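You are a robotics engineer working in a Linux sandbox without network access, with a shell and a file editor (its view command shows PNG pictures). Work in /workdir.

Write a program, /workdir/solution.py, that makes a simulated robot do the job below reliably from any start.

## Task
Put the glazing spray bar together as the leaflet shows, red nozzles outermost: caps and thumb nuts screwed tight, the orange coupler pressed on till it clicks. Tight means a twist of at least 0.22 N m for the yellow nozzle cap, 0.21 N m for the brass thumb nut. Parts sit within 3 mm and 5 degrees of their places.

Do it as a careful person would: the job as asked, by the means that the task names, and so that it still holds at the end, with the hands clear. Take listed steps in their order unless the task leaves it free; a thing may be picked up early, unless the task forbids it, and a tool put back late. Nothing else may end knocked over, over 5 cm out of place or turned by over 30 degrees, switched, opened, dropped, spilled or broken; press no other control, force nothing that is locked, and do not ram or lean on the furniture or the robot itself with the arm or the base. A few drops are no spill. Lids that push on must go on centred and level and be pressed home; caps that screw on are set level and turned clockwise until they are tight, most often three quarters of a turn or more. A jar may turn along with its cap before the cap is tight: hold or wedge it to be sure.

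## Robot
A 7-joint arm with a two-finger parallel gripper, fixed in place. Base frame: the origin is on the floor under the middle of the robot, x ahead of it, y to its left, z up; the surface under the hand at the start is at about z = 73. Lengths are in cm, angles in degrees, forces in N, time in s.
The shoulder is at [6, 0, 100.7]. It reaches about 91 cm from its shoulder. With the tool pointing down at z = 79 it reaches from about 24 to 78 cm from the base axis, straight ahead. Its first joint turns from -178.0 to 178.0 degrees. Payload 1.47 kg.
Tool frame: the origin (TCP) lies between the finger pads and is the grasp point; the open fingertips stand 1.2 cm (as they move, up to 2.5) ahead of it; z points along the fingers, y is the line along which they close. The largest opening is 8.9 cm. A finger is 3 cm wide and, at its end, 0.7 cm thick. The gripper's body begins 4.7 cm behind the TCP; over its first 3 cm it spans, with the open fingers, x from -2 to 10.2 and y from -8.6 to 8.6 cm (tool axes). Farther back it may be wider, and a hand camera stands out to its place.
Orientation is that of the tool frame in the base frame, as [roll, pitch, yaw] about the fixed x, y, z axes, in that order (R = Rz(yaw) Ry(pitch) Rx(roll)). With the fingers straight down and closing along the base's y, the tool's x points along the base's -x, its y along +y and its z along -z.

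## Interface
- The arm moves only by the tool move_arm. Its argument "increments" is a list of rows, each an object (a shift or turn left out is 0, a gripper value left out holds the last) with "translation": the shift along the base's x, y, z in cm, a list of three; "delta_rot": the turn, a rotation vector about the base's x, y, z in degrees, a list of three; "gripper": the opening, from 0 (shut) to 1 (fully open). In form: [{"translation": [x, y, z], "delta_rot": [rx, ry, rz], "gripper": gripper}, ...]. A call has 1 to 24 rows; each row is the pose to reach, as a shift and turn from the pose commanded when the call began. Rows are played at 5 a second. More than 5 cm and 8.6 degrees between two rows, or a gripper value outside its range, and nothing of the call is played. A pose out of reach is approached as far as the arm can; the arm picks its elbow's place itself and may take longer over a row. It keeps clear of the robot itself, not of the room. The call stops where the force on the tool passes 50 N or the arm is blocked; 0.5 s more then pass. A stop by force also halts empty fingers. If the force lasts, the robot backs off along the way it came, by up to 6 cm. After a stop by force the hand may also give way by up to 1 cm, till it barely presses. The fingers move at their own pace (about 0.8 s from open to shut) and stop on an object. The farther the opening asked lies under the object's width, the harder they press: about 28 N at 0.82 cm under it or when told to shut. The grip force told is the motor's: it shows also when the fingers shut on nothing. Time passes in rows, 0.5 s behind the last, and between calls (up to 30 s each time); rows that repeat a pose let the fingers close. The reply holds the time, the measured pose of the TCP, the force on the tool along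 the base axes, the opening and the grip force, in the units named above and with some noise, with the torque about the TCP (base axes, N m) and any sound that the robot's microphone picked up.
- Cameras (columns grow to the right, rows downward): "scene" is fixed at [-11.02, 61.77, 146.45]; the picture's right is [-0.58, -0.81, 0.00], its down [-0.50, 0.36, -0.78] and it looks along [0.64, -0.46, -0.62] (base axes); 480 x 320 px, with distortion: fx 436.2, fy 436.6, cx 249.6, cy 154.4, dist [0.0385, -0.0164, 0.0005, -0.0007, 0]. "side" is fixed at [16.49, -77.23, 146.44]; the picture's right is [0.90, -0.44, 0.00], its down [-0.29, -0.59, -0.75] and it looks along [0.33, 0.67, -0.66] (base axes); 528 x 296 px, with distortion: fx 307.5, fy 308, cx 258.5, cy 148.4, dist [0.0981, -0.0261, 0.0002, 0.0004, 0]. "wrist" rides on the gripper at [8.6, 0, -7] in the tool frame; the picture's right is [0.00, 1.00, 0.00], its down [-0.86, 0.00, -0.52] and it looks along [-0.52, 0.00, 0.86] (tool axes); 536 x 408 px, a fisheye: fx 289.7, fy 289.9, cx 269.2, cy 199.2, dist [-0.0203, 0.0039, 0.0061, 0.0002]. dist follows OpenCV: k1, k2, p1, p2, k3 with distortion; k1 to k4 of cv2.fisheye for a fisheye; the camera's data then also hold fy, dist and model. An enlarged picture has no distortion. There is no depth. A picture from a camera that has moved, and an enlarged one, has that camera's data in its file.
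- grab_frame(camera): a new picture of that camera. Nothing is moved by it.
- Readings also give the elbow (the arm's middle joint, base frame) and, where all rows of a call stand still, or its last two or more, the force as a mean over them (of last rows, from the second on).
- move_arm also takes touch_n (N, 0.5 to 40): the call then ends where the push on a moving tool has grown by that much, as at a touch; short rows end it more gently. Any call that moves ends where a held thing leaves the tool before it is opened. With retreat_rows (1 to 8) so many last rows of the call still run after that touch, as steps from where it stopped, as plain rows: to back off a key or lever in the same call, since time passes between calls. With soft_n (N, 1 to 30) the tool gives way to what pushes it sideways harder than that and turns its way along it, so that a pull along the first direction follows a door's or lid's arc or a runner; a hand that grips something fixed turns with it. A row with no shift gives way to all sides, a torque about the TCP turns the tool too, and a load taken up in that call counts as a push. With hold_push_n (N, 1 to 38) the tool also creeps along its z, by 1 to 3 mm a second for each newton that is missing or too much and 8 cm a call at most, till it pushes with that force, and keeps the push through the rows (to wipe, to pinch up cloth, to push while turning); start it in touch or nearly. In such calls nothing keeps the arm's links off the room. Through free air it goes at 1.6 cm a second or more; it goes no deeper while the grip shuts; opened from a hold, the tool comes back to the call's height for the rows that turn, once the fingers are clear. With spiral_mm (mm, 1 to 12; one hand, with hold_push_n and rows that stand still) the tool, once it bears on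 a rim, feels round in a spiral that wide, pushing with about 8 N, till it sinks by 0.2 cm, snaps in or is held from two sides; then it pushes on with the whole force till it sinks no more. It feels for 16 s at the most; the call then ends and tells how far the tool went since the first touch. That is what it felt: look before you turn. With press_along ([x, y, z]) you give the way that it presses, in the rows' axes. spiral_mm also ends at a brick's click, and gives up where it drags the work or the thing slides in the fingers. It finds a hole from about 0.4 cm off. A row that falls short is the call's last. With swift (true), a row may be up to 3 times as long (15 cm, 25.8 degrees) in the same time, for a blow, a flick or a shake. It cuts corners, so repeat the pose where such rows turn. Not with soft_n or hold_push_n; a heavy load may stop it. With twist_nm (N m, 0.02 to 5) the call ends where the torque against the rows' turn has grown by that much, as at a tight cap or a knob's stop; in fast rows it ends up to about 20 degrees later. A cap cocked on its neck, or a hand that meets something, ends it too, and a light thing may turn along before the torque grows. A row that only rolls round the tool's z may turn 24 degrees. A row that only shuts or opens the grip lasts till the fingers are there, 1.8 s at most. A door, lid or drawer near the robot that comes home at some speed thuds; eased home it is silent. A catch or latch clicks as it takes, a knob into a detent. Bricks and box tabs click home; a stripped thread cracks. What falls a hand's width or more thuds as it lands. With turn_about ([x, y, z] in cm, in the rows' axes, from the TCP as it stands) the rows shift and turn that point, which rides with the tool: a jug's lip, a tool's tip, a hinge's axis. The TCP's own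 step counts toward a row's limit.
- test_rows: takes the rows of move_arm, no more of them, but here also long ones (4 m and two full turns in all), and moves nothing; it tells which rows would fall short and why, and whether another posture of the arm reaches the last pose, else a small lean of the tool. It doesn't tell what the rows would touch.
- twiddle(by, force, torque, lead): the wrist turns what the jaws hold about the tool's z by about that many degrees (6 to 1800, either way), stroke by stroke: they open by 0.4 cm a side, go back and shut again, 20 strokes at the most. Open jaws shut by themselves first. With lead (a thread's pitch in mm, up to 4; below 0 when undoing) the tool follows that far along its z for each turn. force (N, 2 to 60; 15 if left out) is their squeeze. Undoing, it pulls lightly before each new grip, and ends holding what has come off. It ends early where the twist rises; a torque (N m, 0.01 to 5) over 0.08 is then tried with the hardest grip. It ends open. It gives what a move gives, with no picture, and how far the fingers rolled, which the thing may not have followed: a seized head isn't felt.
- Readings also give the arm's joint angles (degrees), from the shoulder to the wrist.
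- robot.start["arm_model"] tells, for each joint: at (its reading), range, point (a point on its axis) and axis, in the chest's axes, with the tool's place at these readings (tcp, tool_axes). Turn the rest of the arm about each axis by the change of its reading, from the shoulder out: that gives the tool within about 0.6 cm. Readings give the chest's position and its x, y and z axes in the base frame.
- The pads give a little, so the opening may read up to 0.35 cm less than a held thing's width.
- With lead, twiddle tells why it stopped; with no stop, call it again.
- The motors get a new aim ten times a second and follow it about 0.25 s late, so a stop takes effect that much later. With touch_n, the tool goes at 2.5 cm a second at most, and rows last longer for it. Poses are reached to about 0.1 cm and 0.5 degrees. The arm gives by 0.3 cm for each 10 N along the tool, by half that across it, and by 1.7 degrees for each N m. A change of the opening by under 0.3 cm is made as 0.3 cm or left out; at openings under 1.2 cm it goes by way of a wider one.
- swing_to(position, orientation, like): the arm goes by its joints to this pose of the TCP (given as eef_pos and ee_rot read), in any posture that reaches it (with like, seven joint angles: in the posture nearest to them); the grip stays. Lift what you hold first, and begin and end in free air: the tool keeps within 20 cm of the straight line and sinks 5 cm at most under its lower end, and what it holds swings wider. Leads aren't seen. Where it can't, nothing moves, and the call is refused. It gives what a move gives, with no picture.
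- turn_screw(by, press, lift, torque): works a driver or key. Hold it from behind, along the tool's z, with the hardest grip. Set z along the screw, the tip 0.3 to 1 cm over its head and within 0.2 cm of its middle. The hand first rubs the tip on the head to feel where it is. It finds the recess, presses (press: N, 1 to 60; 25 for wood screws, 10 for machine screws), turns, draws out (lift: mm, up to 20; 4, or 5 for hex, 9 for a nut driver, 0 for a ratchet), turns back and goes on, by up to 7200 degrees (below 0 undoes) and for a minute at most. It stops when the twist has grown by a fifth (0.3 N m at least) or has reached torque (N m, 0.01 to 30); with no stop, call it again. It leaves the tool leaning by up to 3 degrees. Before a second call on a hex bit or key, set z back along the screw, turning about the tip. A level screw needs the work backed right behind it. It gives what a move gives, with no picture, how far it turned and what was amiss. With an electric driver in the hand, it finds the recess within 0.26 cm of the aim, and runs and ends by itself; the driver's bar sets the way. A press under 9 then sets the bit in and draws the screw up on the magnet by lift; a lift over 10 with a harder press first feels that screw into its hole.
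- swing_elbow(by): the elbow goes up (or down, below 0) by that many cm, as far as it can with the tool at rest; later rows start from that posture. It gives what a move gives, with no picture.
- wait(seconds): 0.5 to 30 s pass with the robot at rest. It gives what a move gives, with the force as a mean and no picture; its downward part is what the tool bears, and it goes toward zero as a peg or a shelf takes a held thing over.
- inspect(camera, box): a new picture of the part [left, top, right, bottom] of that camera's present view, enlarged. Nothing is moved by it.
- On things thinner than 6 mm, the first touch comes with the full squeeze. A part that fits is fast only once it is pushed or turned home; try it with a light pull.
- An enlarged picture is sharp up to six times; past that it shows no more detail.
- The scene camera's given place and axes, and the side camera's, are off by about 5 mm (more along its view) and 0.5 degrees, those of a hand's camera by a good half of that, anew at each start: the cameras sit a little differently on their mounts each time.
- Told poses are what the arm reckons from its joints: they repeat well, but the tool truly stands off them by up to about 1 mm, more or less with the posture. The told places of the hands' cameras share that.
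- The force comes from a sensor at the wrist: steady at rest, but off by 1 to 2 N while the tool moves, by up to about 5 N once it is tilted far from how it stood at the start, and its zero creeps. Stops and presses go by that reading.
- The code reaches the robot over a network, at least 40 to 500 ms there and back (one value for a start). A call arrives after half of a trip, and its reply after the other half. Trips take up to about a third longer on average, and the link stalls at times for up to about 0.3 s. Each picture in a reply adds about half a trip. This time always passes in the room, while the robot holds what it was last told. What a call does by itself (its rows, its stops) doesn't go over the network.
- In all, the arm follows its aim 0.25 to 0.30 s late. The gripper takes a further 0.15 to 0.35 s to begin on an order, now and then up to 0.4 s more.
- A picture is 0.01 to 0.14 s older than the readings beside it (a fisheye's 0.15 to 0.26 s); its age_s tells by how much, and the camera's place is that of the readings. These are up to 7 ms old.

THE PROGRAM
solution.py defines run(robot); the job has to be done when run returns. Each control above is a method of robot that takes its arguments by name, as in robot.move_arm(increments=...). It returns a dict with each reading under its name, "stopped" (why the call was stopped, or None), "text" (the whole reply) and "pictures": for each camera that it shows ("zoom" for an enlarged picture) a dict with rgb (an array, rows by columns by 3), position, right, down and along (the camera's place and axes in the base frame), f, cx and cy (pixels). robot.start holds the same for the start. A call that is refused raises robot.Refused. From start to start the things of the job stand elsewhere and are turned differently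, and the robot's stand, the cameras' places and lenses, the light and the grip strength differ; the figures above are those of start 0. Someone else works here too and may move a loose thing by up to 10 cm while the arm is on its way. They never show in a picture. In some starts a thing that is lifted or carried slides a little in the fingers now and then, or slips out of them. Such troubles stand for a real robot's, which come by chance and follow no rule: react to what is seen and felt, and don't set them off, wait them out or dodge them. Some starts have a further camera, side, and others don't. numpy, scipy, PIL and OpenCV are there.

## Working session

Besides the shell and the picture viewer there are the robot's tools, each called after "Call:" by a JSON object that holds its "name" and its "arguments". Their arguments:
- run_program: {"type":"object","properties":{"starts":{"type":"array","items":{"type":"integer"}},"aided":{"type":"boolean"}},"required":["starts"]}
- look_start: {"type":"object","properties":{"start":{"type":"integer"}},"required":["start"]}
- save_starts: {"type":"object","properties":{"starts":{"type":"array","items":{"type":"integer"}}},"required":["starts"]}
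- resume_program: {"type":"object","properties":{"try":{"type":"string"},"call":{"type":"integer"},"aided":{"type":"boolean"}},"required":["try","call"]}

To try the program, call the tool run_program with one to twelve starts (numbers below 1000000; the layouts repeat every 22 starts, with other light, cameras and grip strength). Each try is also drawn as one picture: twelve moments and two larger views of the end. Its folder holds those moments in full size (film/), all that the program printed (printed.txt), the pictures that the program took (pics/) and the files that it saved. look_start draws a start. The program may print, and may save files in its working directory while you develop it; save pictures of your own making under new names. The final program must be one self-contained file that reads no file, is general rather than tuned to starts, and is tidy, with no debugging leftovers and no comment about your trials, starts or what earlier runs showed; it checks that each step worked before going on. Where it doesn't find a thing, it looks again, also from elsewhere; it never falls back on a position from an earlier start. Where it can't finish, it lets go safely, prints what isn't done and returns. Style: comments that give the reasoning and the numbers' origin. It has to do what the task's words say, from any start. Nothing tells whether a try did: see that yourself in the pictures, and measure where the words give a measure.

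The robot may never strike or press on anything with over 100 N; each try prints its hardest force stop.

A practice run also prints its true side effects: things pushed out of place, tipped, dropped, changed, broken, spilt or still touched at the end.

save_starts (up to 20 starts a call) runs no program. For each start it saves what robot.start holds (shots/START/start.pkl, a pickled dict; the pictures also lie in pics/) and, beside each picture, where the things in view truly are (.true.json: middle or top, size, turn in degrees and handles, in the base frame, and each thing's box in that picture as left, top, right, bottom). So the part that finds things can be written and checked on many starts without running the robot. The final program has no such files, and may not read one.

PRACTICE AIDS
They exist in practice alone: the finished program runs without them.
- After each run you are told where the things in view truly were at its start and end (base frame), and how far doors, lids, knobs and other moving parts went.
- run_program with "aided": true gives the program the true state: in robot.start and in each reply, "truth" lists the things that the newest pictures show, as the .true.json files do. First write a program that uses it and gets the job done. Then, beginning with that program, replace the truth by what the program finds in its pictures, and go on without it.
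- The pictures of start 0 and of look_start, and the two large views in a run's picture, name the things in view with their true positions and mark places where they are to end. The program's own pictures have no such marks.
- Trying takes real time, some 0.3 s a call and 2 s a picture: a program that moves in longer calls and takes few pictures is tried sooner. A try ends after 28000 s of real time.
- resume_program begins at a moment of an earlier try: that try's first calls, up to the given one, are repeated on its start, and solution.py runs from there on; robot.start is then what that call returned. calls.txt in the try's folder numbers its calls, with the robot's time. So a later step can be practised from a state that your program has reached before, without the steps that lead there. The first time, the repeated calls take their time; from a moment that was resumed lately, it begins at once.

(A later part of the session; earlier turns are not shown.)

```bash
cd /workdir && cat src/s8_plan.py; cat dev/spy.py dev/hooks.py dev/t1.py dev/lib.py dev/dims2.py
```

```text
# ---------------------------------------------------------------- choosing grasps and places

PAD_HALF = 1.5
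# Leaning farther, the camera (32 degrees) or the hand's body (-62) would meet the table.
LEANS = range(-62, 33, 2)


def backed_off(pose, share=1.0):
    """The pose from which the hand looks at a part and closes in on it."""
    return pose.shifted(share * (2.5 * UP - 3.0 * pose.axis))


class Grasp:
    """The tool's pose round a part of this width. Unless the part can go straight to its
    seat, it is put down again with the hand at lean_after, from drop cm over the table."""

    def __init__(self, pose, width, merit=0.0, lean_after=None, drop=0.0):
        self.pose, self.width, self.merit = pose, width, merit
        self.lean_after, self.drop = lean_after, drop
        self.opening = width + 1.1


def upright_grasps(part, lean):
    """Along the part's axis, or leaning, which adds reach; then only the pad's lower corner
    goes round the part."""
    kind, width = part.kind, 2 * part.kind.girth
    for yaw in range(0, 360, 15):
        axes = swing(UP, part.pose.axis) @ hand_axes(yaw, lean)
        side = np.sign(lean)
        corner = part.pose.at(kind.tips) + 0.6 * side * level(yaw)
        pose = Pose(corner - axes @ [PAD_HALF * side, 0, fingertip(width)], axes)
        # With the fingers along the cover's length, the camera sees both of its holes.
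        merit = 0.5 * abs(axes[:, 1] @ part.pose.R[:, 1]) if kind is COVER else 0.0
        yield Grasp(pose, width, merit, lean or None)


def turning_grasps(part, rest):
    """Across a toppled part, such that a change of the hand's lean brings it to the tilt rest."""
    kind, pose, width = part.kind, part.pose, 2 * part.kind.radius
    change, floor = pose.tilt - rest, pose.p[2] - kind.foot_height(pose.tilt)
    if pose.tilt > 168:
        ways = [(yaw, side) for yaw in range(0, 360, 30) for side in (1, -1)]
    else:
        ways = [(heading(pose.axis), 1), (heading(pose.axis) + 180, -1)]
    # Where the part meets the pad: along its band, across the pad, and back from the tip.
    low, high = kind.band[0] + 0.15, kind.band[1] - 0.15
    along, x, depth = (a.ravel() for a in np.meshgrid(
        np.linspace(low, high, 5), np.linspace(-1.15, 1.15, 24), np.linspace(0.25, 1.0, 7)))

    def corner_height(lean, tilt):
        sine, cosine = np.sin(np.radians(lean)), np.cos(np.radians(lean))
        return (kind.foot_height(tilt) + along * np.cos(np.radians(tilt))
                - PAD_HALF * abs(sine) + x * sine - depth * cosine)

    for yaw, side in ways:
        for lean in LEANS[::1 if change > 75 else 3]:
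            after = lean - side * change
            if not LEANS[0] <= after <= LEANS[-1]:
                continue
            drop = np.maximum(0.25 - corner_height(after, rest), 0)
            merit = np.minimum(depth, PAD_HALF - np.abs(x)) - drop - 0.1 * np.abs(along - (low + high) / 2)
            # A part that is to stand may fall no more than 3 mm; one that is to lie, 15.
            merit[(corner_height(lean, pose.tilt) < 0.25) | (drop > (0.3 if rest < 60 else 1.5))] = -9
            i = merit.argmax()
            if merit[i] > -9:
                axes = hand_axes(yaw, lean)
                tool = Pose(pose.at(along[i]) - axes @ [x[i], 0, fingertip(width) - depth[i]], axes)
                yield Grasp(tool, width, merit[i] - 0.004 * (abs(lean) + abs(after)), after, drop[i])


def endwise_grasps(part):
    """By the two ends of a lying part, to fetch it from where its sides can't be reached."""
    kind, floor = part.kind, part.pose.p[2] - part.kind.foot_height(part.pose.tilt)
    width = kind.height * np.sin(np.radians(part.pose.tilt))
    for yaw in heading(part.pose.axis) + np.array([90, -90]):
        for lean in (0, -15, 15, -28, 28):
            for side in (1, -1) if lean == 0 else (np.sign(lean),):
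                axes = hand_axes(yaw, lean)
                corner = np.append(part.middle[:2], floor + 0.25) + 0.7 * side * level(yaw)
                pose = Pose(corner - axes @ [PAD_HALF * side, 0, fingertip(width)], axes)
                grasp = Grasp(pose, width, -0.01 * abs(lean), lean)
                grasp.opening += 0.6
                yield grasp


class Planner:
    """Picks, among possible poses of the hand, those that the arm reaches with room to spare."""

    def __init__(self, arm):
        self.arm, self.room, self.kinematics = arm, arm.room, arm.kinematics
        # After a setback the choice is shaken a little, so that it isn't made again.
        self.doubt, self.chance = 0.0, np.random.default_rng(1)

    def leeway(self, pose, outline, solids):
        """The least gap on the way in to this pose, up to 1.2 cm; below 0 if it can't be had."""
        ends = [self.kinematics.solve(backed_off(pose, share)) for share in (1, 0)]
        if any(joints is None for joints in ends) or pose.outer(outline)[:, 2].min() < self.room.z + 0.1:
            return -1.0
        gaps = [distances(backed_off(pose, share).outer(outline), solids).min() for share in (0, 0.25, 0.55, 1)]
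        return min(1.2, self.arm.links_gap(ends[1]), *gaps)

    def effort(self, pose):
        """A small cost for rolling the hand far, and for ending near the wrist's limit."""
        roll = self.kinematics.roll(pose)
        return (0.0015 * abs(roll - self.kinematics.roll(self.arm.pose)) + 0.001 * max(abs(roll) - 120, 0)
                + self.doubt * self.chance.random())

    def best_grasp(self, grasps, part):
        solids, best = self.room.solids([part]), (-9.0, None)
        for grasp in grasps:
            for narrower in (0.0, 0.55):
                gap = self.leeway(grasp.pose, hand_points(grasp.opening - narrower), solids)
                if not -0.5 < gap <= 0.1:
                    break
            merit = gap + grasp.merit - narrower - self.effort(grasp.pose)
            if gap > 0.1 and merit > best[0]:
                grasp.opening -= narrower
                best = merit, grasp
        return best[1]

    def gaining_grasp(self, part):
        """A grasp with which the part goes to its seat, or is put down more upright."""
        if part.pose.tilt < 30:
            return self.best_grasp(upright_grasps(part, 0), part)
        for rest in part.kind.rests:
            if rest < part.pose.tilt - 25:
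                grasp = self.best_grasp(turning_grasps(part, rest), part)
                if grasp:
                    return grasp
        return None

    def fetching_grasp(self, part):
        """A grasp that just moves the part, as it lies, to where there is more room."""
        if part.pose.tilt < 30:
            families = [chain(upright_grasps(part, -lean), upright_grasps(part, min(lean, LEANS[-1])))
                        for lean in (12, 20, 28, 38)]
        else:
            families = [turning_grasps(part, part.pose.tilt), endwise_grasps(part)]
        return next(filter(None, (self.best_grasp(family, part) for family in families)), None)

    def grasp(self, part):
        return self.gaining_grasp(part) or self.fetching_grasp(part)

    def viewpoint(self, point, roll=None):
        """A pose from which the camera has a close and steep view of the point."""
        solids, outline = self.room.solids(), self.arm.outline(self.arm.opening)
        bearing = self.kinematics.bearing(point)
        roll = self.kinematics.roll(self.arm.pose) if roll is None else roll
        for distance, lean in product((8, 13, 20), (0, -20, 20, -38)):
            for turned in sorted(range(-150, 151, 30), key=lambda r: abs(r - roll)):
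                axes = hand_axes(bearing + turned, lean)
                pose = Pose(point - axes @ [2, 0, distance], axes)
                joints = self.kinematics.solve(pose)
                if joints is not None and self.arm.gap(joints, outline, solids) > 2:
                    return pose
        raise Setback("no place to look from")

    def free_spots(self, near):
        """Bare places on the table within easy reach: the roomiest and nearest first."""
        room = self.room
        x, y = room.table_half - 9
        spots = room.table.outer(lattice((-x, x), (-y, y), (0, 0), 3.0))
        reach = np.linalg.norm((spots - room.shoulder)[:, :2], axis=1)
        spots = spots[(reach > 38) & (reach < 62)]
        gaps = distances(spots + UP, room.solids())
        merit = np.minimum(gaps, 8) - 0.05 * np.linalg.norm(spots - near, axis=1)
        kept = []
        for i in np.argsort(-merit - 6 * self.doubt * self.chance.random(len(merit))):
            if gaps[i] > 3 and all(across(spots[i], spot) > 6 for spot in kept):
                kept.append(spots[i])
        return kept[:12]

    def put_down(self, lean, drop):
        """The tool's pose that sets the held part on the table, ready for its next grasp."""
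        arm, kind = self.arm, self.arm.held.kind
        solids, outline, second_best = self.room.solids(), hand_points(arm.opening + 1.1), None
        for spot in self.free_spots(arm.pose.p):
            poses = []
            for yaw in range(0, 360, 20):
                part = Pose(np.zeros(3), hand_axes(yaw, lean)) * arm.hold
                shift = spot - part.at(kind.height / 2)
                shift[2] = spot[2] + drop + kind.foot_height(part.tilt) - part.p[2]
                pose = Pose(shift, hand_axes(yaw, lean))
                # A fingertip that would be the lowest thing lets the part fall that much farther.
                poses.append(pose.shifted(UP * max(0, spot[2] + 0.2 - pose.outer(outline)[:, 2].min())))
            for pose in sorted(poses, key=self.effort):
                if self.leeway(pose, outline, solids) > 1.0:
                    second_best = second_best or pose
                    if self.gaining_grasp(Part(kind, pose * arm.hold)):
                        return pose
        if not second_best:
            raise Setback("no free place on the table")
        return second_best

    def free_rolls(self, point, opening):
        """The longest run of rolls in which the hand, fingers down at point, is clear."""
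        bearing, runs = self.kinematics.bearing(point), [[]]
        for roll in range(-135, 136, 15):
            pose = Pose(point, hand_axes(bearing + roll))
            if self.leeway(pose, hand_points(opening), self.room.tall_solids()) > 0.8:
                runs[-1].append(roll)
            else:
                runs.append([])
        run = max(runs, key=len)
        if len(run) < 3:
            raise Setback("no room for the hand at the bar")
        return run
import pickle,time
LOG=open('log.txt','w'); PICS=[]; TAG=['']
def say(*a):
    print(*[np.round(x,2).tolist() if isinstance(x,np.ndarray) else round(float(x),3) if isinstance(x,(float,np.floating)) else (f'[{x.p[0]:.2f} {x.p[1]:.2f} {x.p[2]:.2f} t{x.tilt:.1f} y{x.yaw:.0f}]' if isinstance(x,Pose) else x) for x in a],file=LOG,flush=True)
class Spy:
    def __init__(s,robot): s.r=robot; s.start=robot.start; s.Refused=robot.Refused; s.n=0; s.last=robot.start
    def __getattr__(s,name):
        def f(**k):
            try: r=getattr(s.r,name)(**k)
            except s.Refused as e: say('   REFUSED',name,str(e)[:200]); raise
            s.n+=1
            if name in('inspect','grab_frame'):
                for p in r['pictures'].values(): PICS.append(dict(p,tag=TAG[0],call=s.n,r={k:v for k,v in s.last.items() if k in('eef_pos','ee_rot','grip_width','joint angles')}))
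                say(f'   #{s.n} pic {len(PICS)-1}'); return r
            s.last=r
            if name!='wait': say(f'   #{s.n} {name}',{a:b for a,b in k.items() if a not in('increments','position','orientation','like')} or '',r['eef_pos'],'w',r['grip_width'],'gf',r['grip_force'],'F',r['force'],'Tz',r['wrist_torque'][2],*(['STOP',r['stopped']] if r['stopped'] else []),*[l for l in r['text'].split('\n') if any(w in l for w in('sound','heard','click','thud','crack'))])
            return r
        return f
def dump(**k):
    for p in PICS:
        if 'rgb' in p: p['png']=cv2.imencode('.png',p.pop('rgb'))[1]
    pickle.dump(dict(k,pics=PICS),open('log.pkl','wb'))
def hook(owner,name,show):
    f=getattr(owner,name) if not isinstance(owner,dict) else owner[name]
    def g(*a,**k):
        old=TAG[0]
        if name in('look_at','look_at_held','aim','check','calibrate','measure_bar','sweep'): TAG[0]=name
        t=time.process_time()
        try: r=f(*a,**k)
        finally: TAG[0]=old
        show(a,r,time.process_time()-t); return r
    if isinstance(owner,dict): owner[name]=g
    else: setattr(owner,name,g)
def note(**k): PICS[-1].update({a:(b.p,b.R) if isinstance(b,Pose) else b for a,b in k.items()})
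SHAPES={k.shape:k.name for k in(FILTER,STRAINER,RED,GREEN,CAP,COVER,NUT,COUPLER)}; SHAPES.update({HOUSING:'housing',PORT:'port',STUD:'stud'})
G=globals()
hook(G,'fit',lambda a,r,t:(say(' fit',TAG[0],SHAPES[a[1]],'d',r[0].p-a[2].p,'tilt',round(r[0].tilt,1),'m',r[1],'pic',len(PICS)-1),note(shape=SHAPES[a[1]],guess=a[2],pose=r[0],merit=r[1])))
hook(G,'examine',lambda a,r,t:(say(' examine',a[1].kind.name,a[1].pose,'->',r[1].name,r[2],'m',r[0],'pic',len(PICS)-1,f'{t:.1f}s'),note(shape=r[1].name,kind0=a[1].kind.name,guess=a[1].pose,pose=r[2],merit=r[0],examined=a[1].examined)))
def held_(a,r,t):
    arm=a[0].arm; say(' held',arm.hold.p,'axis',arm.hold.axis,'m',round(max(REF[-5:]),2),'pic',len(PICS)-1); note(shape=arm.held.kind.name,pose=arm.pose*arm.hold,merit=max(REF[-5:]))
REF=[]; hook(G,'refine',lambda a,r,t:REF.append(r[1]))
hook(Job,'look_at_held',held_)
hook(Job,'grab',lambda a,r,t:say(' grabbed',a[1].kind.name,'hold',a[0].arm.hold.p,'tool',a[2].pose,'after',a[2].lean_after,'drop',a[2].drop,'w',a[0].arm.opening))
hook(Job,'lower',lambda a,r,t:say(' lower short',r,'side',((a[0].arm.pose*a[0].arm.hold).p-(a[2]*a[0].arm.hold).p)[:2],'F',a[0].arm.force))
hook(Job,'screw',lambda a,r,t:say(' screwed',r,'Tz',a[0].arm.torque[2]))
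hook(Job,'check',lambda a,r,t:say('CHECK',a[1].kind.name,r))
hook(Job,'calibrate',lambda a,r,t:say('mount',a[0].arm.mount.p,'z',a[0].room.z))
hook(Job,'read_sweep',lambda a,r,t:say('SURVEY bar',a[0].room.bar,'tray',a[0].room.tray,'leaflet',a[0].room.leaflet,len(a[0].room.loose),' '.join(f'{p.kind.colour[:3]}({p.pose.p[0]:.0f},{p.pose.p[1]:.0f})' for p in a[0].room.loose)))
hook(Job,'measure_bar',lambda a,r,t:say('bar',a[0].room.bar))
hook(Planner,'put_down',lambda a,r,t:say(' put_down',r,f'{t:.1f}s'))
_si=Setback.__init__
def _init(s,*a): Exception.__init__(s,*a); say('SETBACK' if type(s) is Setback else ' noway',*a)
Setback.__init__=_init
def finish(job):
    r=job.room; P=lambda p:p and (p.p,p.R)
    dump(mount=P(job.arm.mount),tone=r.tone,table=P(r.table),half=r.table_half,bar=P(r.bar),tray=P(r.tray),leaflet=P(r.leaflet),shoulder=r.shoulder)
def run(robot):
    job=Job(Spy(robot))
    try:
        job.survey()
        for seat in job.room.seats:
            if seat.kind in(STRAINER,RED,GREEN,CAP) and seat.home.p[0]!=8.5: continue
            for i in range(3):
                try: job.fit_part(seat); break
                except Setback:
                    if job.arm.held: job.arm.line(job.arm.pose.shifted(4*UP)); job.put_down(0)
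                    job.survey()
    finally: finish(job)
import sys,glob,pickle,json,time; sys.path+=['/workdir']
for _f in sorted(glob.glob('/workdir/src/s*.py')): exec(compile(open(_f).read(),_f,'exec'))
from mont import mont
def overlay(v,sh,pose,screens=(),im=None):
    im=v.rgb[...,::-1].copy() if im is None else im; P,T=visible_edges(v,sh,pose,screens)
    for u in v.project(pose.outer(P)): cv2.circle(im,tuple((u*16).round().astype(int)),16,(255,255,255) if im[int(u[1]),int(u[0])].mean()<110 else (0,0,255),-1,cv2.LINE_AA,4)
    return im
def truth(s):
    T={}
    for f in glob.glob(f'/workdir/shots/{s}/pics/*.true.json'):
        for t in json.load(open(f))['things']: T[(t['name'],tuple(t['centre']))]=t
    return list(T.values())
def load(run):
    D=pickle.load(open(glob.glob(f'/workdir/runs/{run}*/log.pkl')[0] if '_' not in str(run) else f'/workdir/runs/{run}/log.pkl','rb'))
    for p in D['pics']: p['rgb']=cv2.imdecode(p.pop('png'),1)
    return D
def rpose(r): return Pose(r['eef_pos'],Rotation.from_euler('xyz',r['ee_rot'],degrees=True).as_matrix())
def viewof(D,i): p=D['pics'][i]; return View(p,rpose(p['r'])*Pose(*D['mount']))
def bgr(p): return (p['rgb'] if isinstance(p,dict) else p.rgb)[...,::-1].copy()
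import sys; sys.path+=['/workdir/dev']
from lib import *
x_=DULL
def dims(f,a,groups,spread,reaches=(12,9,7,5,4,3,2,2),firm=300,more=None):
    """groups: list of (pose, [views], screens); one pose per group, plus a small shift per view"""
    a=np.array(a,float); a0=a.copy(); poses=[g[0] for g in groups]; prior=list(poses); nv=sum(len(g[1]) for g in groups); sh_=np.zeros((nv,3)); na=len(a); ng=len(groups)
    for reach in reaches:
        sh=Turned(f(a)); rows=[]; vi=0
        for gi,g in enumerate(groups):
            for v in g[1]:
                pose=poses[gi].shifted(sh_[vi]); P,T=visible_edges(v,sh,pose,g[2] if len(g)>2 else ())
                uv,n=drawn(v,pose,P,T); o,s=nearest_edges(v,uv,n,reach); w=s**2/(s**2+.02**2)/(1+(o/(.4*reach))**2)**2
                S=sh.section; rh=np.c_[np.hypot(P[:,0],P[:,1]),P[:,2]]; A,B=S[:-1],S[1:]
                t=np.clip(((rh[:,None]-A)*(B-A)).sum(2)/(((B-A)**2).sum(1)+1e-9),0,1); k=np.linalg.norm(A+t[...,None]*(B-A)-rh[:,None],axis=2).argmin(1); t=t[np.arange(len(k)),k][:,None]
                J=np.zeros((len(P),na+6*ng+3*nv)); W=pose.outer(P); d_=lambda Q:((v.project(Q)-uv)*n).sum(1)*1e3
                for j in range(na):
                    b=a.copy(); b[j]+=1e-3; dS=np.array([c[:2] for c in f(b)])-S; d=dS[k]*(1-t)+dS[k+1]*t
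                    J[:,j]=d_(pose.outer(P+np.c_[P[:,:2]/np.maximum(rh[:,:1],1e-6)*d[:,:1],d[:,1]]))
                for j,e in enumerate(np.eye(3)):
                    J[:,na+6*gi+j]=J[:,na+6*ng+3*vi+j]=d_(W+1e-3*e); J[:,na+6*gi+3+j]=d_(W+1e-3*np.radians(np.cross(e,W-pose.p)))
                rows.append((J,o,w)); vi+=1
        J=np.vstack([r[0] for r in rows]);o=np.concatenate([r[1] for r in rows]);w=np.concatenate([r[2] for r in rows])
        lam=np.r_[np.ones(na)*firm,np.tile(2/np.array(spread)**2,ng),np.ones(3*nv)*2/.03**2]
        g=np.r_[a-a0,np.ravel([np.r_[p.p-q.p,turn_vector(p.R@q.R.T)] for p,q in zip(poses,prior)]),sh_.ravel()]
        st=np.linalg.solve(J.T@(J*w[:,None])+np.diag(lam),J.T@(w*o)-lam*g); a=a+st[:na]; sh_+=st[na+6*ng:].reshape(-1,3)
        poses=[Pose(p.p+st[na+6*i:na+6*i+3],turn(st[na+6*i+3:na+6*i+6])@p.R) for i,p in enumerate(poses)]
    print(a.round(3).tolist(),'dz',np.mean([p.p[2]-q.p[2] for p,q in zip(poses,prior)]).round(3),'shift sd',sh_.std(0).round(3))
    V=[(v,gi) for gi,g in enumerate(groups) for v in g[1]]
    return a,poses,[overlay(v,Turned(f(a)),poses[gi].shifted(s)) for (v,gi),s in zip(V,sh_)]
```

```bash
cd /workdir && cat src/s9_job.py
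```

```text
# ---------------------------------------------------------------- the job

# The task gives the table's height roughly; it is felt exactly before anything is touched.
TABLE_ABOUT = 73.0
# Of a shape's edges, a right fit finds 0.55 to 0.9 in the picture and a wrong one under 0.4.
SEEN = 0.45
# The task asks for 0.22 and 0.21 N m. The pads slip from about 0.4 on.
TIGHT = 0.30


class Job:
    def __init__(self, robot):
        self.kinematics = Kinematics(robot.start)
        self.room = Room(self.kinematics.shoulder)
        self.arm = Arm(robot, self.room, self.kinematics)
        self.planner = Planner(self.arm)
        self.first_views = [View(picture) for picture in robot.start["pictures"].values()]
        self.sights, self.surveys, self.calibrated = [], 0, False

    # ------------------------------------------------------------ looking

    def sweep(self):
        """Pictures from over the table, there and back. Each new sweep takes another line."""
        arm, room = self.arm, self.room
        inset, height, shift = ((20, 36, 0), (34, 33, 9), (12, 31, -9))[self.surveys % 3]
        self.surveys += 1
        if arm.opening < FULL_OPENING - 0.3:
            arm.travel(self.planner.viewpoint(np.append(arm.pose.p[:2], room.z + 16)))
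            arm.grip(FULL_OPENING)
        side = 1 if self.kinematics.roll(arm.pose) > 0 else -1
        stops = shift + np.linspace(-1, 1, 4) * (room.table_half[1] - 23)
        stops = stops[::1 if room.table.inner(arm.pose.p)[1] < 0 else -1]
        self.sights = []
        for way in (1, -1):
            for y in stops[::way]:
                place = room.table.outer([inset - room.table_half[0], y, height])
                # This high, the hand points straight down from 33 to 56 cm off the first joint.
                reach = across(place, room.shoulder)
                place += level(self.kinematics.bearing(place)) * (np.clip(reach, 33, 56) - reach)
                with suppress(NoWay):
                    arm.travel(Pose(place, hand_axes(room.table.yaw + 90 * side * way)))
                    self.sights.append((arm.frame(), arm.pose))
        if len(self.sights) < 4:
            raise Setback("the table couldn't be looked over")

    def read_sweep(self):
        """Find the big things first, then the small ones on what is left of the pictures."""
        room = self.room
        for view, tool in self.sights:
            view.camera = tool * self.arm.mount
        room.tone = table_tone([view for view, _ in self.sights])
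        chart = Chart(room, self.sights)
        (leaflet_merit, leaflet), (tray_merit, tray), (bar_merit, bar) = chart.leaflet(), chart.tray(), chart.bar()
        room.leaflet = leaflet if leaflet_merit > 0.55 else room.leaflet
        room.tray = tray if tray_merit > 0.55 else room.tray
        if bar_merit < 0.35:
            raise Setback("the bar wasn't found")
        if not room.bar or across(bar.p, room.bar.p) > 1 or abs(wrap(bar.yaw - room.bar.yaw)) > 3:
            room.bar = bar
        known = room.low_solids() + [solid for part in room.fitted for solid in part.solids()]
        room.loose = []
        if not any(part.kind is COVER for part in room.fitted):
            merit, cover = Chart(room, self.sights, known, room.leaflet).cover()
            if merit > 0.35:
                room.loose.append(Part(COVER, cover, False))
                known += room.loose[0].solids()
        for _, kind, place in Chart(room, self.sights, known, room.leaflet).spots():
            if all(across(place, part.middle) > 2.2 or part.kind.colour != kind.colour for part in room.fitted):
                foot = np.append(place[:2], room.z + room.support(place))
                room.loose.append(Part(kind, Pose(foot), False))

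    def feel_table(self):
        arm, room = self.arm, self.room
        spots = self.planner.free_spots(room.bar.p)
        if not spots:
            raise Setback("no free place on the table")
        roll = np.clip(self.kinematics.roll(arm.pose), -120, 120)
        arm.travel(Pose(spots[0] + 7 * UP, hand_axes(self.kinematics.bearing(spots[0]) + roll)))
        arm.grip(2.0)
        arm.line(arm.pose.shifted(-3 * UP), touch_n=3)
        if not arm.stopped and arm.line(arm.pose.shifted(-3.5 * UP), 0.2, touch_n=2):
            raise Setback("the table wasn't felt")
        arm.rest()
        rise = UP * (arm.pose.p[2] - fingertip(arm.opening) - room.z)
        arm.line(arm.pose.shifted(6 * UP))
        arm.grip(FULL_OPENING)
        room.table, room.bar = room.table.shifted(rise), room.bar.shifted(rise)

    def calibrate(self):
        """Correct the hand camera's told place, which is 3 mm and 0.3 degrees off: seen from
        many sides, the black seal ring on the housing has to stay in one place."""
        arm, room = self.arm, self.room
        ring, sights = room.bar * Pose(HOUSING_TOP * UP), []
        side = 1 if self.kinematics.roll(arm.pose) > 0 else -1
        # The hand's roll and lean, and where the ring then is in the tool frame.
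        for roll, lean, place in ((140, 0, (3, 0, 16)), (140, 0, (0, 0, 7)), (140, 0, (7, 0, 7)),
                                  (140, 0, (2, 7, 7)), (140, 0, (2, -7, 7)), (90, -25, (0, 0, 7)),
                                  (90, 20, (0, 0, 8)), (45, 0, (0, 0, 7)), (-45, 0, (0, 0, 7)),
                                  (-140, 0, (0, 0, 7))):
            axes = hand_axes(self.kinematics.bearing(ring.p) + roll * side, lean)
            with suppress(NoWay):
                arm.travel(Pose(ring.p - axes @ place, axes), 1.5)
                view = arm.zoom(ring.p, 3.2 if sights else 4.5)
                found, merit = fit(view, HOUSING, ring, 1.0 if sights else 2.2, rise=0.6)
                if merit > 0.6:
                    sights.append((arm.pose, view.camera.inner(found.p)))
                    ring = Pose(found.p)
        if len(sights) < 5:
            raise Setback("the housing's ring wasn't seen")

        def misfit(x):
            mount = arm.mount * Pose(x[:3], turn(x[3:6]))
            scatter = np.ravel([(tool * mount).outer(seen) - x[6:] for tool, seen in sights])
            return np.r_[scatter / 0.04, x[:6] / 0.3, (x[8] - room.z - HOUSING_TOP) / 0.07]

        x = least_squares(misfit, np.r_[np.zeros(6), ring.p]).x
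        if np.abs(misfit(x)).max() > 6:
            raise Setback("the looks at the ring disagree")
        arm.mount = arm.mount * Pose(x[:3], turn(x[3:6]))
        room.bar = Pose(np.append(x[6:8], room.z), room.bar.R)
        self.calibrated = True

    def measure_bar(self):
        """The bar's exact place and heading, from whatever is topmost at its two ends."""
        room, ends = self.room, []
        for x in (0.0, PORTS_ALONG[-1]):
            stack = [seat for seat in room.seats if not seat.home.p[:2] @ [1, 1] - x]
            fitted = [seat for seat in stack if seat.done and seat.kind is not FILTER]
            shape, pose = (fitted[-1].kind.shape, fitted[-1].home) if fitted else (stack[0].mark, stack[0].mark_at)
            pose = room.bar * pose
            self.arm.travel(self.planner.viewpoint(pose.at(shape.height)))
            view = self.arm.zoom(pose.at(shape.height / 2), shape.radius + 2.2)
            found, merit = fit(view, shape, pose, 1.8, screens=self.screens(pose, shape))
            if merit < SEEN:
                raise Setback("the bar isn't as expected")
            ends.append(found.p)
        if abs(across(*ends) - PORTS_ALONG[-1]) > 0.4:
            raise Setback("the bar isn't as expected")
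        room.bar = flat(np.append(ends[0][:2], room.z), heading(ends[1] - ends[0]))

    def screens(self, pose, shape):
        """The parts that may hide some of this shape from the camera."""
        screens = [(part.kind.shape, part.pose) for part in self.room.fitted
                   if across(part.pose.p, pose.p) < 7 and part.middle[2] > pose.p[2]
                   and np.linalg.norm(part.pose.p - pose.p) > 0.3]
        if self.arm.held:
            screens.append((self.arm.held.kind.shape, self.arm.pose * self.arm.hold))
        return screens

    def survey(self):
        room = self.room
        if not room.table:
            room.table, room.table_half = find_table(self.first_views, TABLE_ABOUT, room.shoulder)
        self.sweep()
        if not self.calibrated:
            views = [view for view, _ in self.sights]
            room.table, room.table_half = find_table(views, room.z, room.shoulder)
            self.read_sweep()
            self.feel_table()
            self.calibrate()
        self.read_sweep()
        self.measure_bar()

    def look_at(self, part):
        """Examine a loose part from where the hand is; tells whether it is there."""
        view = self.arm.zoom(part.middle, 9.0 if part.kind is COVER else 3.6 - 0.8 * part.examined)
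        merit, kind, pose = examine(view, part, self.room)
        if merit > SEEN:
            part.kind, part.pose, part.examined = kind, pose, True
        return merit > SEEN

    def look_at_held(self):
        """Measure how the part sits in the fingers: it may have slid on the way."""
        arm, kind = self.arm, self.arm.held.kind
        arm.rest()
        expected = arm.pose * arm.hold
        view = arm.zoom(expected.at(kind.height / 2), 8.0 if kind is COVER else kind.radius + 1.2)
        spread = [0.2, 0.05, 0.3, 1, 4, 3 if kind is COVER else 0]
        found = []
        for slid in (0.0, 0.2, 0.4, 0.65, 0.9):
            guess = expected.shifted(-slid * UP)
            found.append(refine(view, kind.shape, guess, spread, axes=arm.pose.R, reaches=(14, 9, 5, 3, 2, 2)))
        pose, merit = max(found, key=lambda result: result[1])
        if merit < SEEN - 0.05:
            raise Setback(f"the {kind.name} doesn't sit in the fingers as it should")
        arm.hold = arm.pose.inverse() * pose

    # ------------------------------------------------------------ handling

    def close_in(self, part, kind):
        """Examine the part from ever better places, till the hand hovers over its grasp."""
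        arm = self.arm
        for _ in range(4):
            grasp = self.planner.grasp(part)
            if part.examined and not grasp:
                return None
            hover = backed_off(grasp.pose) if grasp else self.planner.viewpoint(part.middle)
            if part.examined and self.just_seen is part and np.linalg.norm(hover.p - arm.pose.p) < 1.5 \
                    and np.linalg.norm(turn_vector(hover.R @ arm.pose.R.T)) < 6:
                return grasp
            arm.travel(hover)
            if grasp:
                arm.grip(grasp.opening)
            self.just_seen = part
            if not self.look_at(part):
                self.room.loose.remove(part)
                return None
            if part.kind is not kind:
                return None
        return None

    def grab(self, part, grasp):
        arm = self.arm
        if abs(arm.opening - grasp.opening) > 0.25:
            arm.grip(grasp.opening)
        arm.line(backed_off(grasp.pose, 0.45), touch_n=4)
        if not arm.stopped:
            arm.line(grasp.pose, 0.4, touch_n=3)
        if np.linalg.norm(arm.pose.p - grasp.pose.p) > 0.3:
            arm.line(backed_off(arm.pose))
            raise Setback(f"the fingers met something on their way to the {part.kind.name}")
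        arm.grip(0)
        if abs(arm.opening - grasp.width) > 0.45:
            arm.grip(max(grasp.opening, arm.opening + 1))
            arm.line(backed_off(arm.pose))
            raise Setback(f"the fingers missed the {part.kind.name}")
        self.room.loose.remove(part)
        arm.held, arm.held_width, arm.hold = part, arm.opening, arm.pose.inverse() * part.pose
        # The fingers have centred it between them.
        arm.hold.p[1] -= arm.hold.at(part.kind.height / 2)[1]
        arm.line(arm.pose.shifted(5 * UP), 1.0)

    def let_go(self):
        arm = self.arm
        part, arm.held = arm.held, None
        part.pose = arm.pose * arm.hold
        arm.grip(arm.held_width + 1.1)
        arm.line(backed_off(arm.pose), 1.0)
        return part

    def put_down(self, lean, drop=0.0):
        """Set the held part on a free place of the table."""
        arm = self.arm
        pose = self.planner.put_down(lean, drop)
        arm.travel(pose.shifted(4.5 * UP))
        arm.line(pose.shifted(1.5 * UP), touch_n=3)
        if not arm.stopped:
            arm.line(pose.shifted(-0.1 * UP), 0.2, touch_n=2)
        part = self.let_go()
        self.room.loose.append(part)
        return part

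    def pick_up(self, kind):
        """End with a part of this kind held upright along the tool's axis."""
        arm, room, passed, part = self.arm, self.room, [], None
        for _ in range(12):
            if not part:
                parts = [p for p in room.loose if p not in passed and (
                    p.kind is kind or not p.examined and p.kind.colour == kind.colour == "yellow")]
                if not parts:
                    break
                part = parts[0]
            self.just_seen = None
            grasp = self.close_in(part, kind)
            if not grasp:
                passed.append(part)
                part = None
                continue
            self.grab(part, grasp)
            if grasp.lean_after is None:
                return
            self.put_down(grasp.lean_after, grasp.drop)
        raise Setback(f"no {kind.name} was found that could be picked up")

    def aim(self, seat):
        """Hover over the seat and measure part and seat from there, so that the arm's and the
        camera's errors cancel. Returns the tool's pose with the part home, and the free rolls."""
        arm, room, kind = self.arm, self.room, seat.kind
        home = room.bar * seat.home
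        rolls = self.planner.free_rolls(home.at(arm.hold.p[2]), arm.held_width + 1.1)
        bearing = self.kinematics.bearing(home.p)
        if kind is COVER:
            yaws = arm.pose.yaw + home.yaw - (arm.pose * arm.hold).yaw + np.array([0, 180])
            yaw = min(yaws, key=lambda y: abs(wrap(y - bearing) - np.mean(rolls)))
        else:
            yaw = bearing + (rolls[-1] if seat.thread else np.clip(self.kinematics.roll(arm.pose), rolls[0], rolls[-1]))
        axes = hand_axes(yaw)
        # A little back from the seat, the held part doesn't hide it from the camera.
        foot = np.append(home.p[:2], room.z + seat.mouth + 3.0) - kind.radius * level(yaw)
        arm.travel(Pose(foot - axes @ arm.hold.p, axes))
        self.look_at_held()
        expected = room.bar * seat.mark_at
        view = arm.zoom(expected.at(seat.mark.height / 2), seat.mark.radius + 1.1)
        mark, merit = fit(view, seat.mark, expected, 0.45, rise=0.1, screens=self.screens(expected, seat.mark))
        if merit < SEEN:
            raise Setback(f"the {kind.name}'s seat isn't as expected")
        shift = mark.p - expected.p
        if kind is CAP:
            # The nozzle has a millimetre of play, so it tells the port's place only in part.
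            shift[:2] /= 2
        held = arm.pose * arm.hold
        spin = swing(held.axis, UP)
        if kind is COVER:
            spin = turn(UP * (wrap(2 * (home.yaw - held.yaw)) / 2)) @ spin
        axes = spin @ arm.pose.R
        return Pose(home.p + shift - axes @ arm.hold.p, axes), rolls

    def lower(self, seat, goal):
        """Bring the part down onto its seat by feel; returns how far short of home it stopped."""
        arm = self.arm
        over = goal.shifted(UP * (seat.mouth - seat.home.p[2] + 0.4))
        arm.line(over, 1.0, touch_n=4)
        for _ in range(2):
            arm.rest()
            if across((arm.pose * arm.hold).p, (goal * arm.hold).p) < 0.06:
                break
            arm.line(over)
        last = goal.shifted(UP * (seat.thread - 0.25))
        arm.line(last, 0.2, touch_n=3)
        arm.rest()
        return arm.pose.p[2] - goal.p[2]

    def stroke(self, angle, step, **guards):
        """Roll the hand about the upright; clockwise from above is below zero."""
        count = int(np.ceil(abs(angle) / step))
        self.arm.rows([{"delta_rot": [0.0, 0.0, angle * (i + 1) / count]} for i in range(count)], **guards)

    def screw(self, seat, rolls):
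        """Turn the held part clockwise, stroke by stroke, till the wrist feels that it is tight."""
        arm, turned = self.arm, 0.0
        part, arm.held = arm.held, None
        zero = arm.torque[2]
        while turned < 2000:
            before = self.kinematics.roll(arm.pose)
            self.stroke(max(rolls[0] + 12 - before, -230), 10, twist_nm=0.14,
                        **({} if turned else {"hold_push_n": 4}))
            felt = bool(arm.stopped) or arm.torque[2] - zero > 0.12
            for _ in range(8 * felt):
                if arm.torque[2] - zero >= TIGHT:
                    arm.held = part
                    return turned + before - self.kinematics.roll(arm.pose)
                self.stroke(-1.5, 1.5)
            turned += before - self.kinematics.roll(arm.pose)
            arm.grip(arm.held_width + 1.0)
            self.stroke(rolls[-1] - self.kinematics.roll(arm.pose), 22)
            zero = arm.torque[2]
            arm.grip(0)
        raise Setback(f"the {seat.kind.name} didn't come tight")

    def press(self, goal):
        arm = self.arm
        for push in (15, 25, 38):
            arm.rows([{}] * 12, hold_push_n=push)
            if "click" in arm.text:
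                return
        raise Setback("the coupler didn't click")

    def check(self, seat):
        """Look whether the part sits where it should: the task allows 3 mm and 5 degrees."""
        kind, home = seat.kind, self.room.bar * seat.home
        view = self.arm.zoom(home.at(kind.height * 0.7), 8.0 if kind is COVER else kind.radius + 1.2)
        pose, merit = fit(view, kind.shape, home, 0.4, rise=0.3, tilt=3)
        return merit > SEEN and np.linalg.norm(pose.p - home.p) < 0.35 and pose.tilt < 5

    def fit_part(self, seat):
        arm, kind = self.arm, seat.kind
        self.pick_up(kind)
        goal, rolls = self.aim(seat)
        short = self.lower(seat, goal)
        if seat.thread:
            self.screw(seat, rolls)
        elif kind is COUPLER:
            self.press(goal)
        elif short > 0.3:
            raise Setback(f"the {kind.name} didn't go in")
        self.let_go()
        seat.done = True
        self.check(seat)
```

```bash
cd /workdir && ls runs runs/010_start0 start0/pics; grep -v "fit calibrate" runs/010_start0/log.txt | sed -n '/CHECK cover/,$p' | cut -c1-220 | head -80; ls *.png | head -50
```

```text
runs:
002_start0
003_start0
004_start0
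005_start0
006_start0
006_start3
006_start6
006_start8
007_start0
008_start0
009_start0
010_start0

runs/010_start0:
calls.txt
film
film.png
log.pkl
log.txt
pics
printed.txt
solution.py

start0/pics:
000_scene.json
000_scene.png
000_side.json
000_side.png
000_wrist.json
000_wrist.png
CHECK cover True
   #373 swing_to  [57.67, -14.7, 90.94] w 5.28 gf 0.1 F [0.6, 0.2, -0.2] Tz 0.01
   #374 swing_to  [46.86, 27.14, 81.54] w 5.28 gf 0.1 F [0.2, -0.2, -0.1] Tz 0.01
   #375 move_arm  [46.9, 27.12, 81.54] w 4.56 gf 0.0 F [0.4, 0.1, -0.1] Tz 0.01
   #377 pic 78
 examine yellow cap [46.95 27.10 72.95 t0.0 y0] -> yellow cap [47.00 27.15 72.90 t0.8 y0] m 0.726 pic 78 0.1s
   #378 swing_to  [46.03, 38.2, 81.58] w 4.56 gf 0.1 F [0.1, 0.3, -0.1] Tz 0.01
   #379 move_arm  [45.9, 38.28, 81.6] w 4.56 gf 0.1 F [0.6, 0.2, 0.2] Tz 0.01
   #381 pic 79
 examine yellow cap [45.90 38.30 72.95 t0.0 y0] -> yellow cap [45.71 38.36 72.90 t0.8 y0] m 0.733 pic 79 0.1s
   #382 swing_to  [71.47, -5.53, 81.56] w 4.56 gf 0.1 F [0.2, 0.1, 0.2] Tz 0.0
   #383 move_arm  [71.45, -5.47, 81.62] w 4.56 gf 0.2 F [0.2, 0.1, -0.2] Tz 0.0
   #385 pic 80
 examine yellow cap [71.45 -5.45 72.95 t0.0 y0] -> brass nut [71.21 -5.41 72.78 t0.3 y-0] m 0.853 pic 80 0.1s
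   #386 move_arm  [71.45, -5.47, 81.62] w 4.08 gf 0.1 F [0.2, 0.1, -0.1] Tz 0.0
   #387 move_arm {'touch_n': 4} [71.21, -5.34, 78.15] w 4.08 gf 0.0 F [0.4, 0.2, -0.1] Tz 0.0
   #388 move_arm {'touch_n': 3} [71.2, -5.41, 75.78] w 4.08 gf 0.1 F [0.3, 0.0, 0.0] Tz 0.02
   #389 move_arm  [71.18, -5.41, 75.76] w 2.88 gf 28.1 F [0.0, 0.2, 0.0] Tz 0.02
   #390 move_arm  [71.22, -5.39, 80.78] w 2.88 gf 27.7 F [0.0, 0.1, -1.0] Tz 0.01
 grabbed brass nut hold [0.02, 0.0, 2.98] tool [71.22 -5.40 75.73 t179.7 y-60] after None drop 0.0 w 2.88
   #391 swing_to  [64.51, -16.13, 86.54] w 2.88 gf 27.7 F [0.2, 0.5, -0.7] Tz 0.02
   #393 pic 81
 held [-0.05, -0.01, 2.97] axis [-0.0, -0.0, -1.0] m 0.82 pic 81
   #394 pic 82
 fit  stud d [0.03, 0.03, -0.0] tilt 0.5 m 0.844 pic 82
   #395 move_arm {'touch_n': 4} [63.75, -14.72, 84.0] w 2.88 gf 27.3 F [0.2, 0.1, -0.6] Tz 0.02
   #397 move_arm {'touch_n': 3} [63.78, -14.74, 83.11] w 2.88 gf 28.3 F [-0.1, 0.2, 0.2] Tz 0.01 STOP stopped in row 7: the force on the tool changed by as much as was asked; the commanded pose now lies on the row's line
 lower short 0.59 side [-0.01, 0.03] F [0.1, 0.0, 0.2]
   #399 move_arm {'twist_nm': 0.14, 'hold_push_n': 4} [63.79, -14.84, 83.06] w 2.88 gf 28.0 F [-2.1, -0.9, 2.2] Tz 0.03
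   #400 move_arm  [63.79, -14.84, 83.06] w 3.84 gf 0.2 F [0.2, 0.3, 0.0] Tz 0.0
   #401 move_arm  [63.77, -14.75, 82.92] w 3.84 gf 0.0 F [0.1, 0.1, 0.0] Tz 0.01
   #402 move_arm  [63.77, -14.79, 82.92] w 2.96 gf 28.5 F [0.6, 0.3, 0.0] Tz 0.01
   #403 move_arm {'twist_nm': 0.14} [63.78, -14.81, 82.85] w 2.96 gf 27.5 F [-0.3, 0.5, 0.0] Tz 0.0
   #404 move_arm  [63.78, -14.81, 82.85] w 3.88 gf 0.0 F [0.1, 0.1, 0.1] Tz 0.01
   #405 move_arm  [63.81, -14.78, 82.98] w 3.88 gf 0.2 F [0.3, 0.1, 0.0] Tz 0.0
   #406 move_arm  [63.79, -14.75, 82.95] w 3.0 gf 27.8 F [0.0, 0.0, 0.1] Tz 0.0
   #407 move_arm {'twist_nm': 0.14} [63.77, -14.83, 82.88] w 2.96 gf 27.2 F [-2.1, -1.6, 0.1] Tz 0.04
   #408 move_arm  [63.79, -14.78, 82.92] w 3.92 gf 0.1 F [0.2, 0.2, -0.1] Tz 0.01
   #409 move_arm  [63.8, -14.74, 82.92] w 3.92 gf 0.1 F [0.2, 0.1, 0.0] Tz 0.0
   #410 move_arm  [63.78, -14.78, 82.91] w 2.88 gf 27.8 F [0.6, 0.2, 0.0] Tz 0.0
   #411 move_arm {'twist_nm': 0.14} [63.77, -14.78, 82.84] w 2.88 gf 27.7 F [0.2, 0.7, -0.1] Tz -0.01
   #412 move_arm  [63.77, -14.78, 82.84] w 3.84 gf 0.1 F [0.4, 0.2, 0.0] Tz 0.0
   #413 move_arm  [63.78, -14.86, 82.92] w 3.84 gf 0.1 F [0.1, 0.1, 0.0] Tz 0.01
   #414 move_arm  [63.77, -14.8, 82.9] w 2.96 gf 27.8 F [0.3, 0.3, 0.2] Tz 0.02
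   #415 move_arm {'twist_nm': 0.14} [63.76, -14.81, 82.85] w 2.96 gf 28.3 F [0.4, 0.1, 0.0] Tz -0.03
   #416 move_arm  [63.77, -14.8, 82.91] w 3.92 gf 0.1 F [0.2, 0.1, 0.2] Tz 0.01
   #417 move_arm  [63.74, -14.78, 82.92] w 3.92 gf 0.0 F [0.4, 0.2, -0.1] Tz 0.01
   #418 move_arm  [63.75, -14.77, 82.92] w 3.0 gf 27.8 F [1.1, 0.5, -0.1] Tz 0.0
   #419 move_arm {'twist_nm': 0.14} [63.75, -14.84, 82.86] w 3.0 gf 27.6 F [0.1, 0.5, 0.1] Tz -0.01
   #420 move_arm  [63.75, -14.85, 82.86] w 3.92 gf 0.1 F [0.5, 0.3, 0.0] Tz 0.0
   #421 move_arm  [63.82, -14.86, 82.9] w 3.92 gf 0.0 F [-0.3, 0.0, 0.0] Tz 0.01
   #422 move_arm  [63.82, -14.84, 82.9] w 2.92 gf 28.0 F [0.9, 0.4, -0.1] Tz -0.01
   #423 move_arm {'twist_nm': 0.14} [63.8, -14.75, 82.88] w 2.92 gf 27.7 F [0.1, 0.1, 0.0] Tz -0.02
   #424 move_arm  [63.8, -14.75, 82.88] w 3.84 gf 0.1 F [0.1, 0.3, 0.1] Tz 0.01
   #425 move_arm  [63.75, -14.79, 82.88] w 3.84 gf 0.0 F [0.0, 0.2, -0.4] Tz 0.0
   #426 move_arm  [63.77, -14.77, 82.92] w 2.96 gf 27.6 F [1.2, 0.5, 0.0] Tz 0.01
   #427 move_arm {'twist_nm': 0.14} [63.79, -14.82, 82.85] w 2.96 gf 28.0 F [0.1, 0.5, 0.0] Tz 0.03
   #428 move_arm  [63.79, -14.82, 82.84] w 3.92 gf 0.1 F [0.6, 0.3, 0.0] Tz 0.0
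   #429 move_arm  [63.81, -14.8, 82.87] w 3.88 gf 0.0 F [0.3, 0.2, -0.1] Tz 0.0
   #430 move_arm  [63.81, -14.83, 82.94] w 3.0 gf 27.7 F [0.4, 0.1, 0.0] Tz 0.0
   #431 move_arm {'twist_nm': 0.14} [63.8, -14.77, 82.9] w 3.0 gf 28.7 F [0.0, 0.3, 0.1] Tz 0.01
   #432 move_arm  [63.8, -14.77, 82.91] w 3.92 gf 0.0 F [0.3, 0.2, 0.0] Tz 0.02
   #433 move_arm  [63.8, -14.75, 82.91] w 3.92 gf 0.1 F [0.4, 0.2, -0.2] Tz 0.02
   #434 move_arm  [63.79, -14.79, 82.92] w 2.88 gf 27.6 F [0.9, 0.3, 0.1] Tz 0.02
SETBACK the brass nut didn't come tight
   #435 swing_to  [64.64, -15.65, 88.41] w 0.0 gf 21.6 F [-1.2, 0.3, -7.3] Tz -0.02 STOP the held thing left the tool; the commanded pose is now the measured one
SETBACK the arm was stopped on its wayls: cannot access '*.png': No such file or directory
```

```bash
cd /workdir && tail -30 runs/010_start0/printed.txt | cut -c1-300; ls runs/010_start0/film; sed -n 395,402p runs/010_start0/calls.txt | cut -c1-200
```

```text
         ~~~~~~~~~~~~^^^^^^
  File "solution.py", line 1635, in fit_part
    self.screw(seat, rolls)
    ~~~~~~~~~~^^^^^^^^^^^^^
  File "solution.py", line 1675, in g
    try: r=f(*a,**k)
           ~^^^^^^^^
  File "solution.py", line 1612, in screw
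    raise Setback(f"the {seat.kind.name} didn't come tight")
<run_path>.Setback: the brass nut didn't come tight

During handling of the above exception, another exception occurred:

Traceback (most recent call last):
  File "solution.py", line 1715, in run
    job.survey()
    ~~~~~~~~~~^^
  File "solution.py", line 1418, in survey
    self.sweep()
    ~~~~~~~~~~^^
  File "solution.py", line 1292, in sweep
    arm.travel(self.planner.viewpoint(np.append(arm.pose.p[:2], room.z + 16)))
    ~~~~~~~~~~^^^^^^^^^^^^^^^^^^^^^^^^^^^^^^^^^^^^^^^^^^^^^^^^^^^^^^^^^^^^^^^^
  File "solution.py", line 1053, in travel
    raise Setback("the arm was stopped on its way")
<run_path>.Setback: the arm was stopped on its way
00_0s.png
01_40s.png
02_64s.png
03_101s.png
04_143s.png
05_179s.png
06_251s.png
07_313s.png
08_431s.png
09_595s.png
10_668s.png
11_747s.png
395 634.5 s move_arm
396 635.7 s wait
397 637.8 s move_arm
398 639.0 s wait
399 644.4 s move_arm
400 646.3 s move_arm
401 649.4 s move_arm
402 651.2 s move_arm
```

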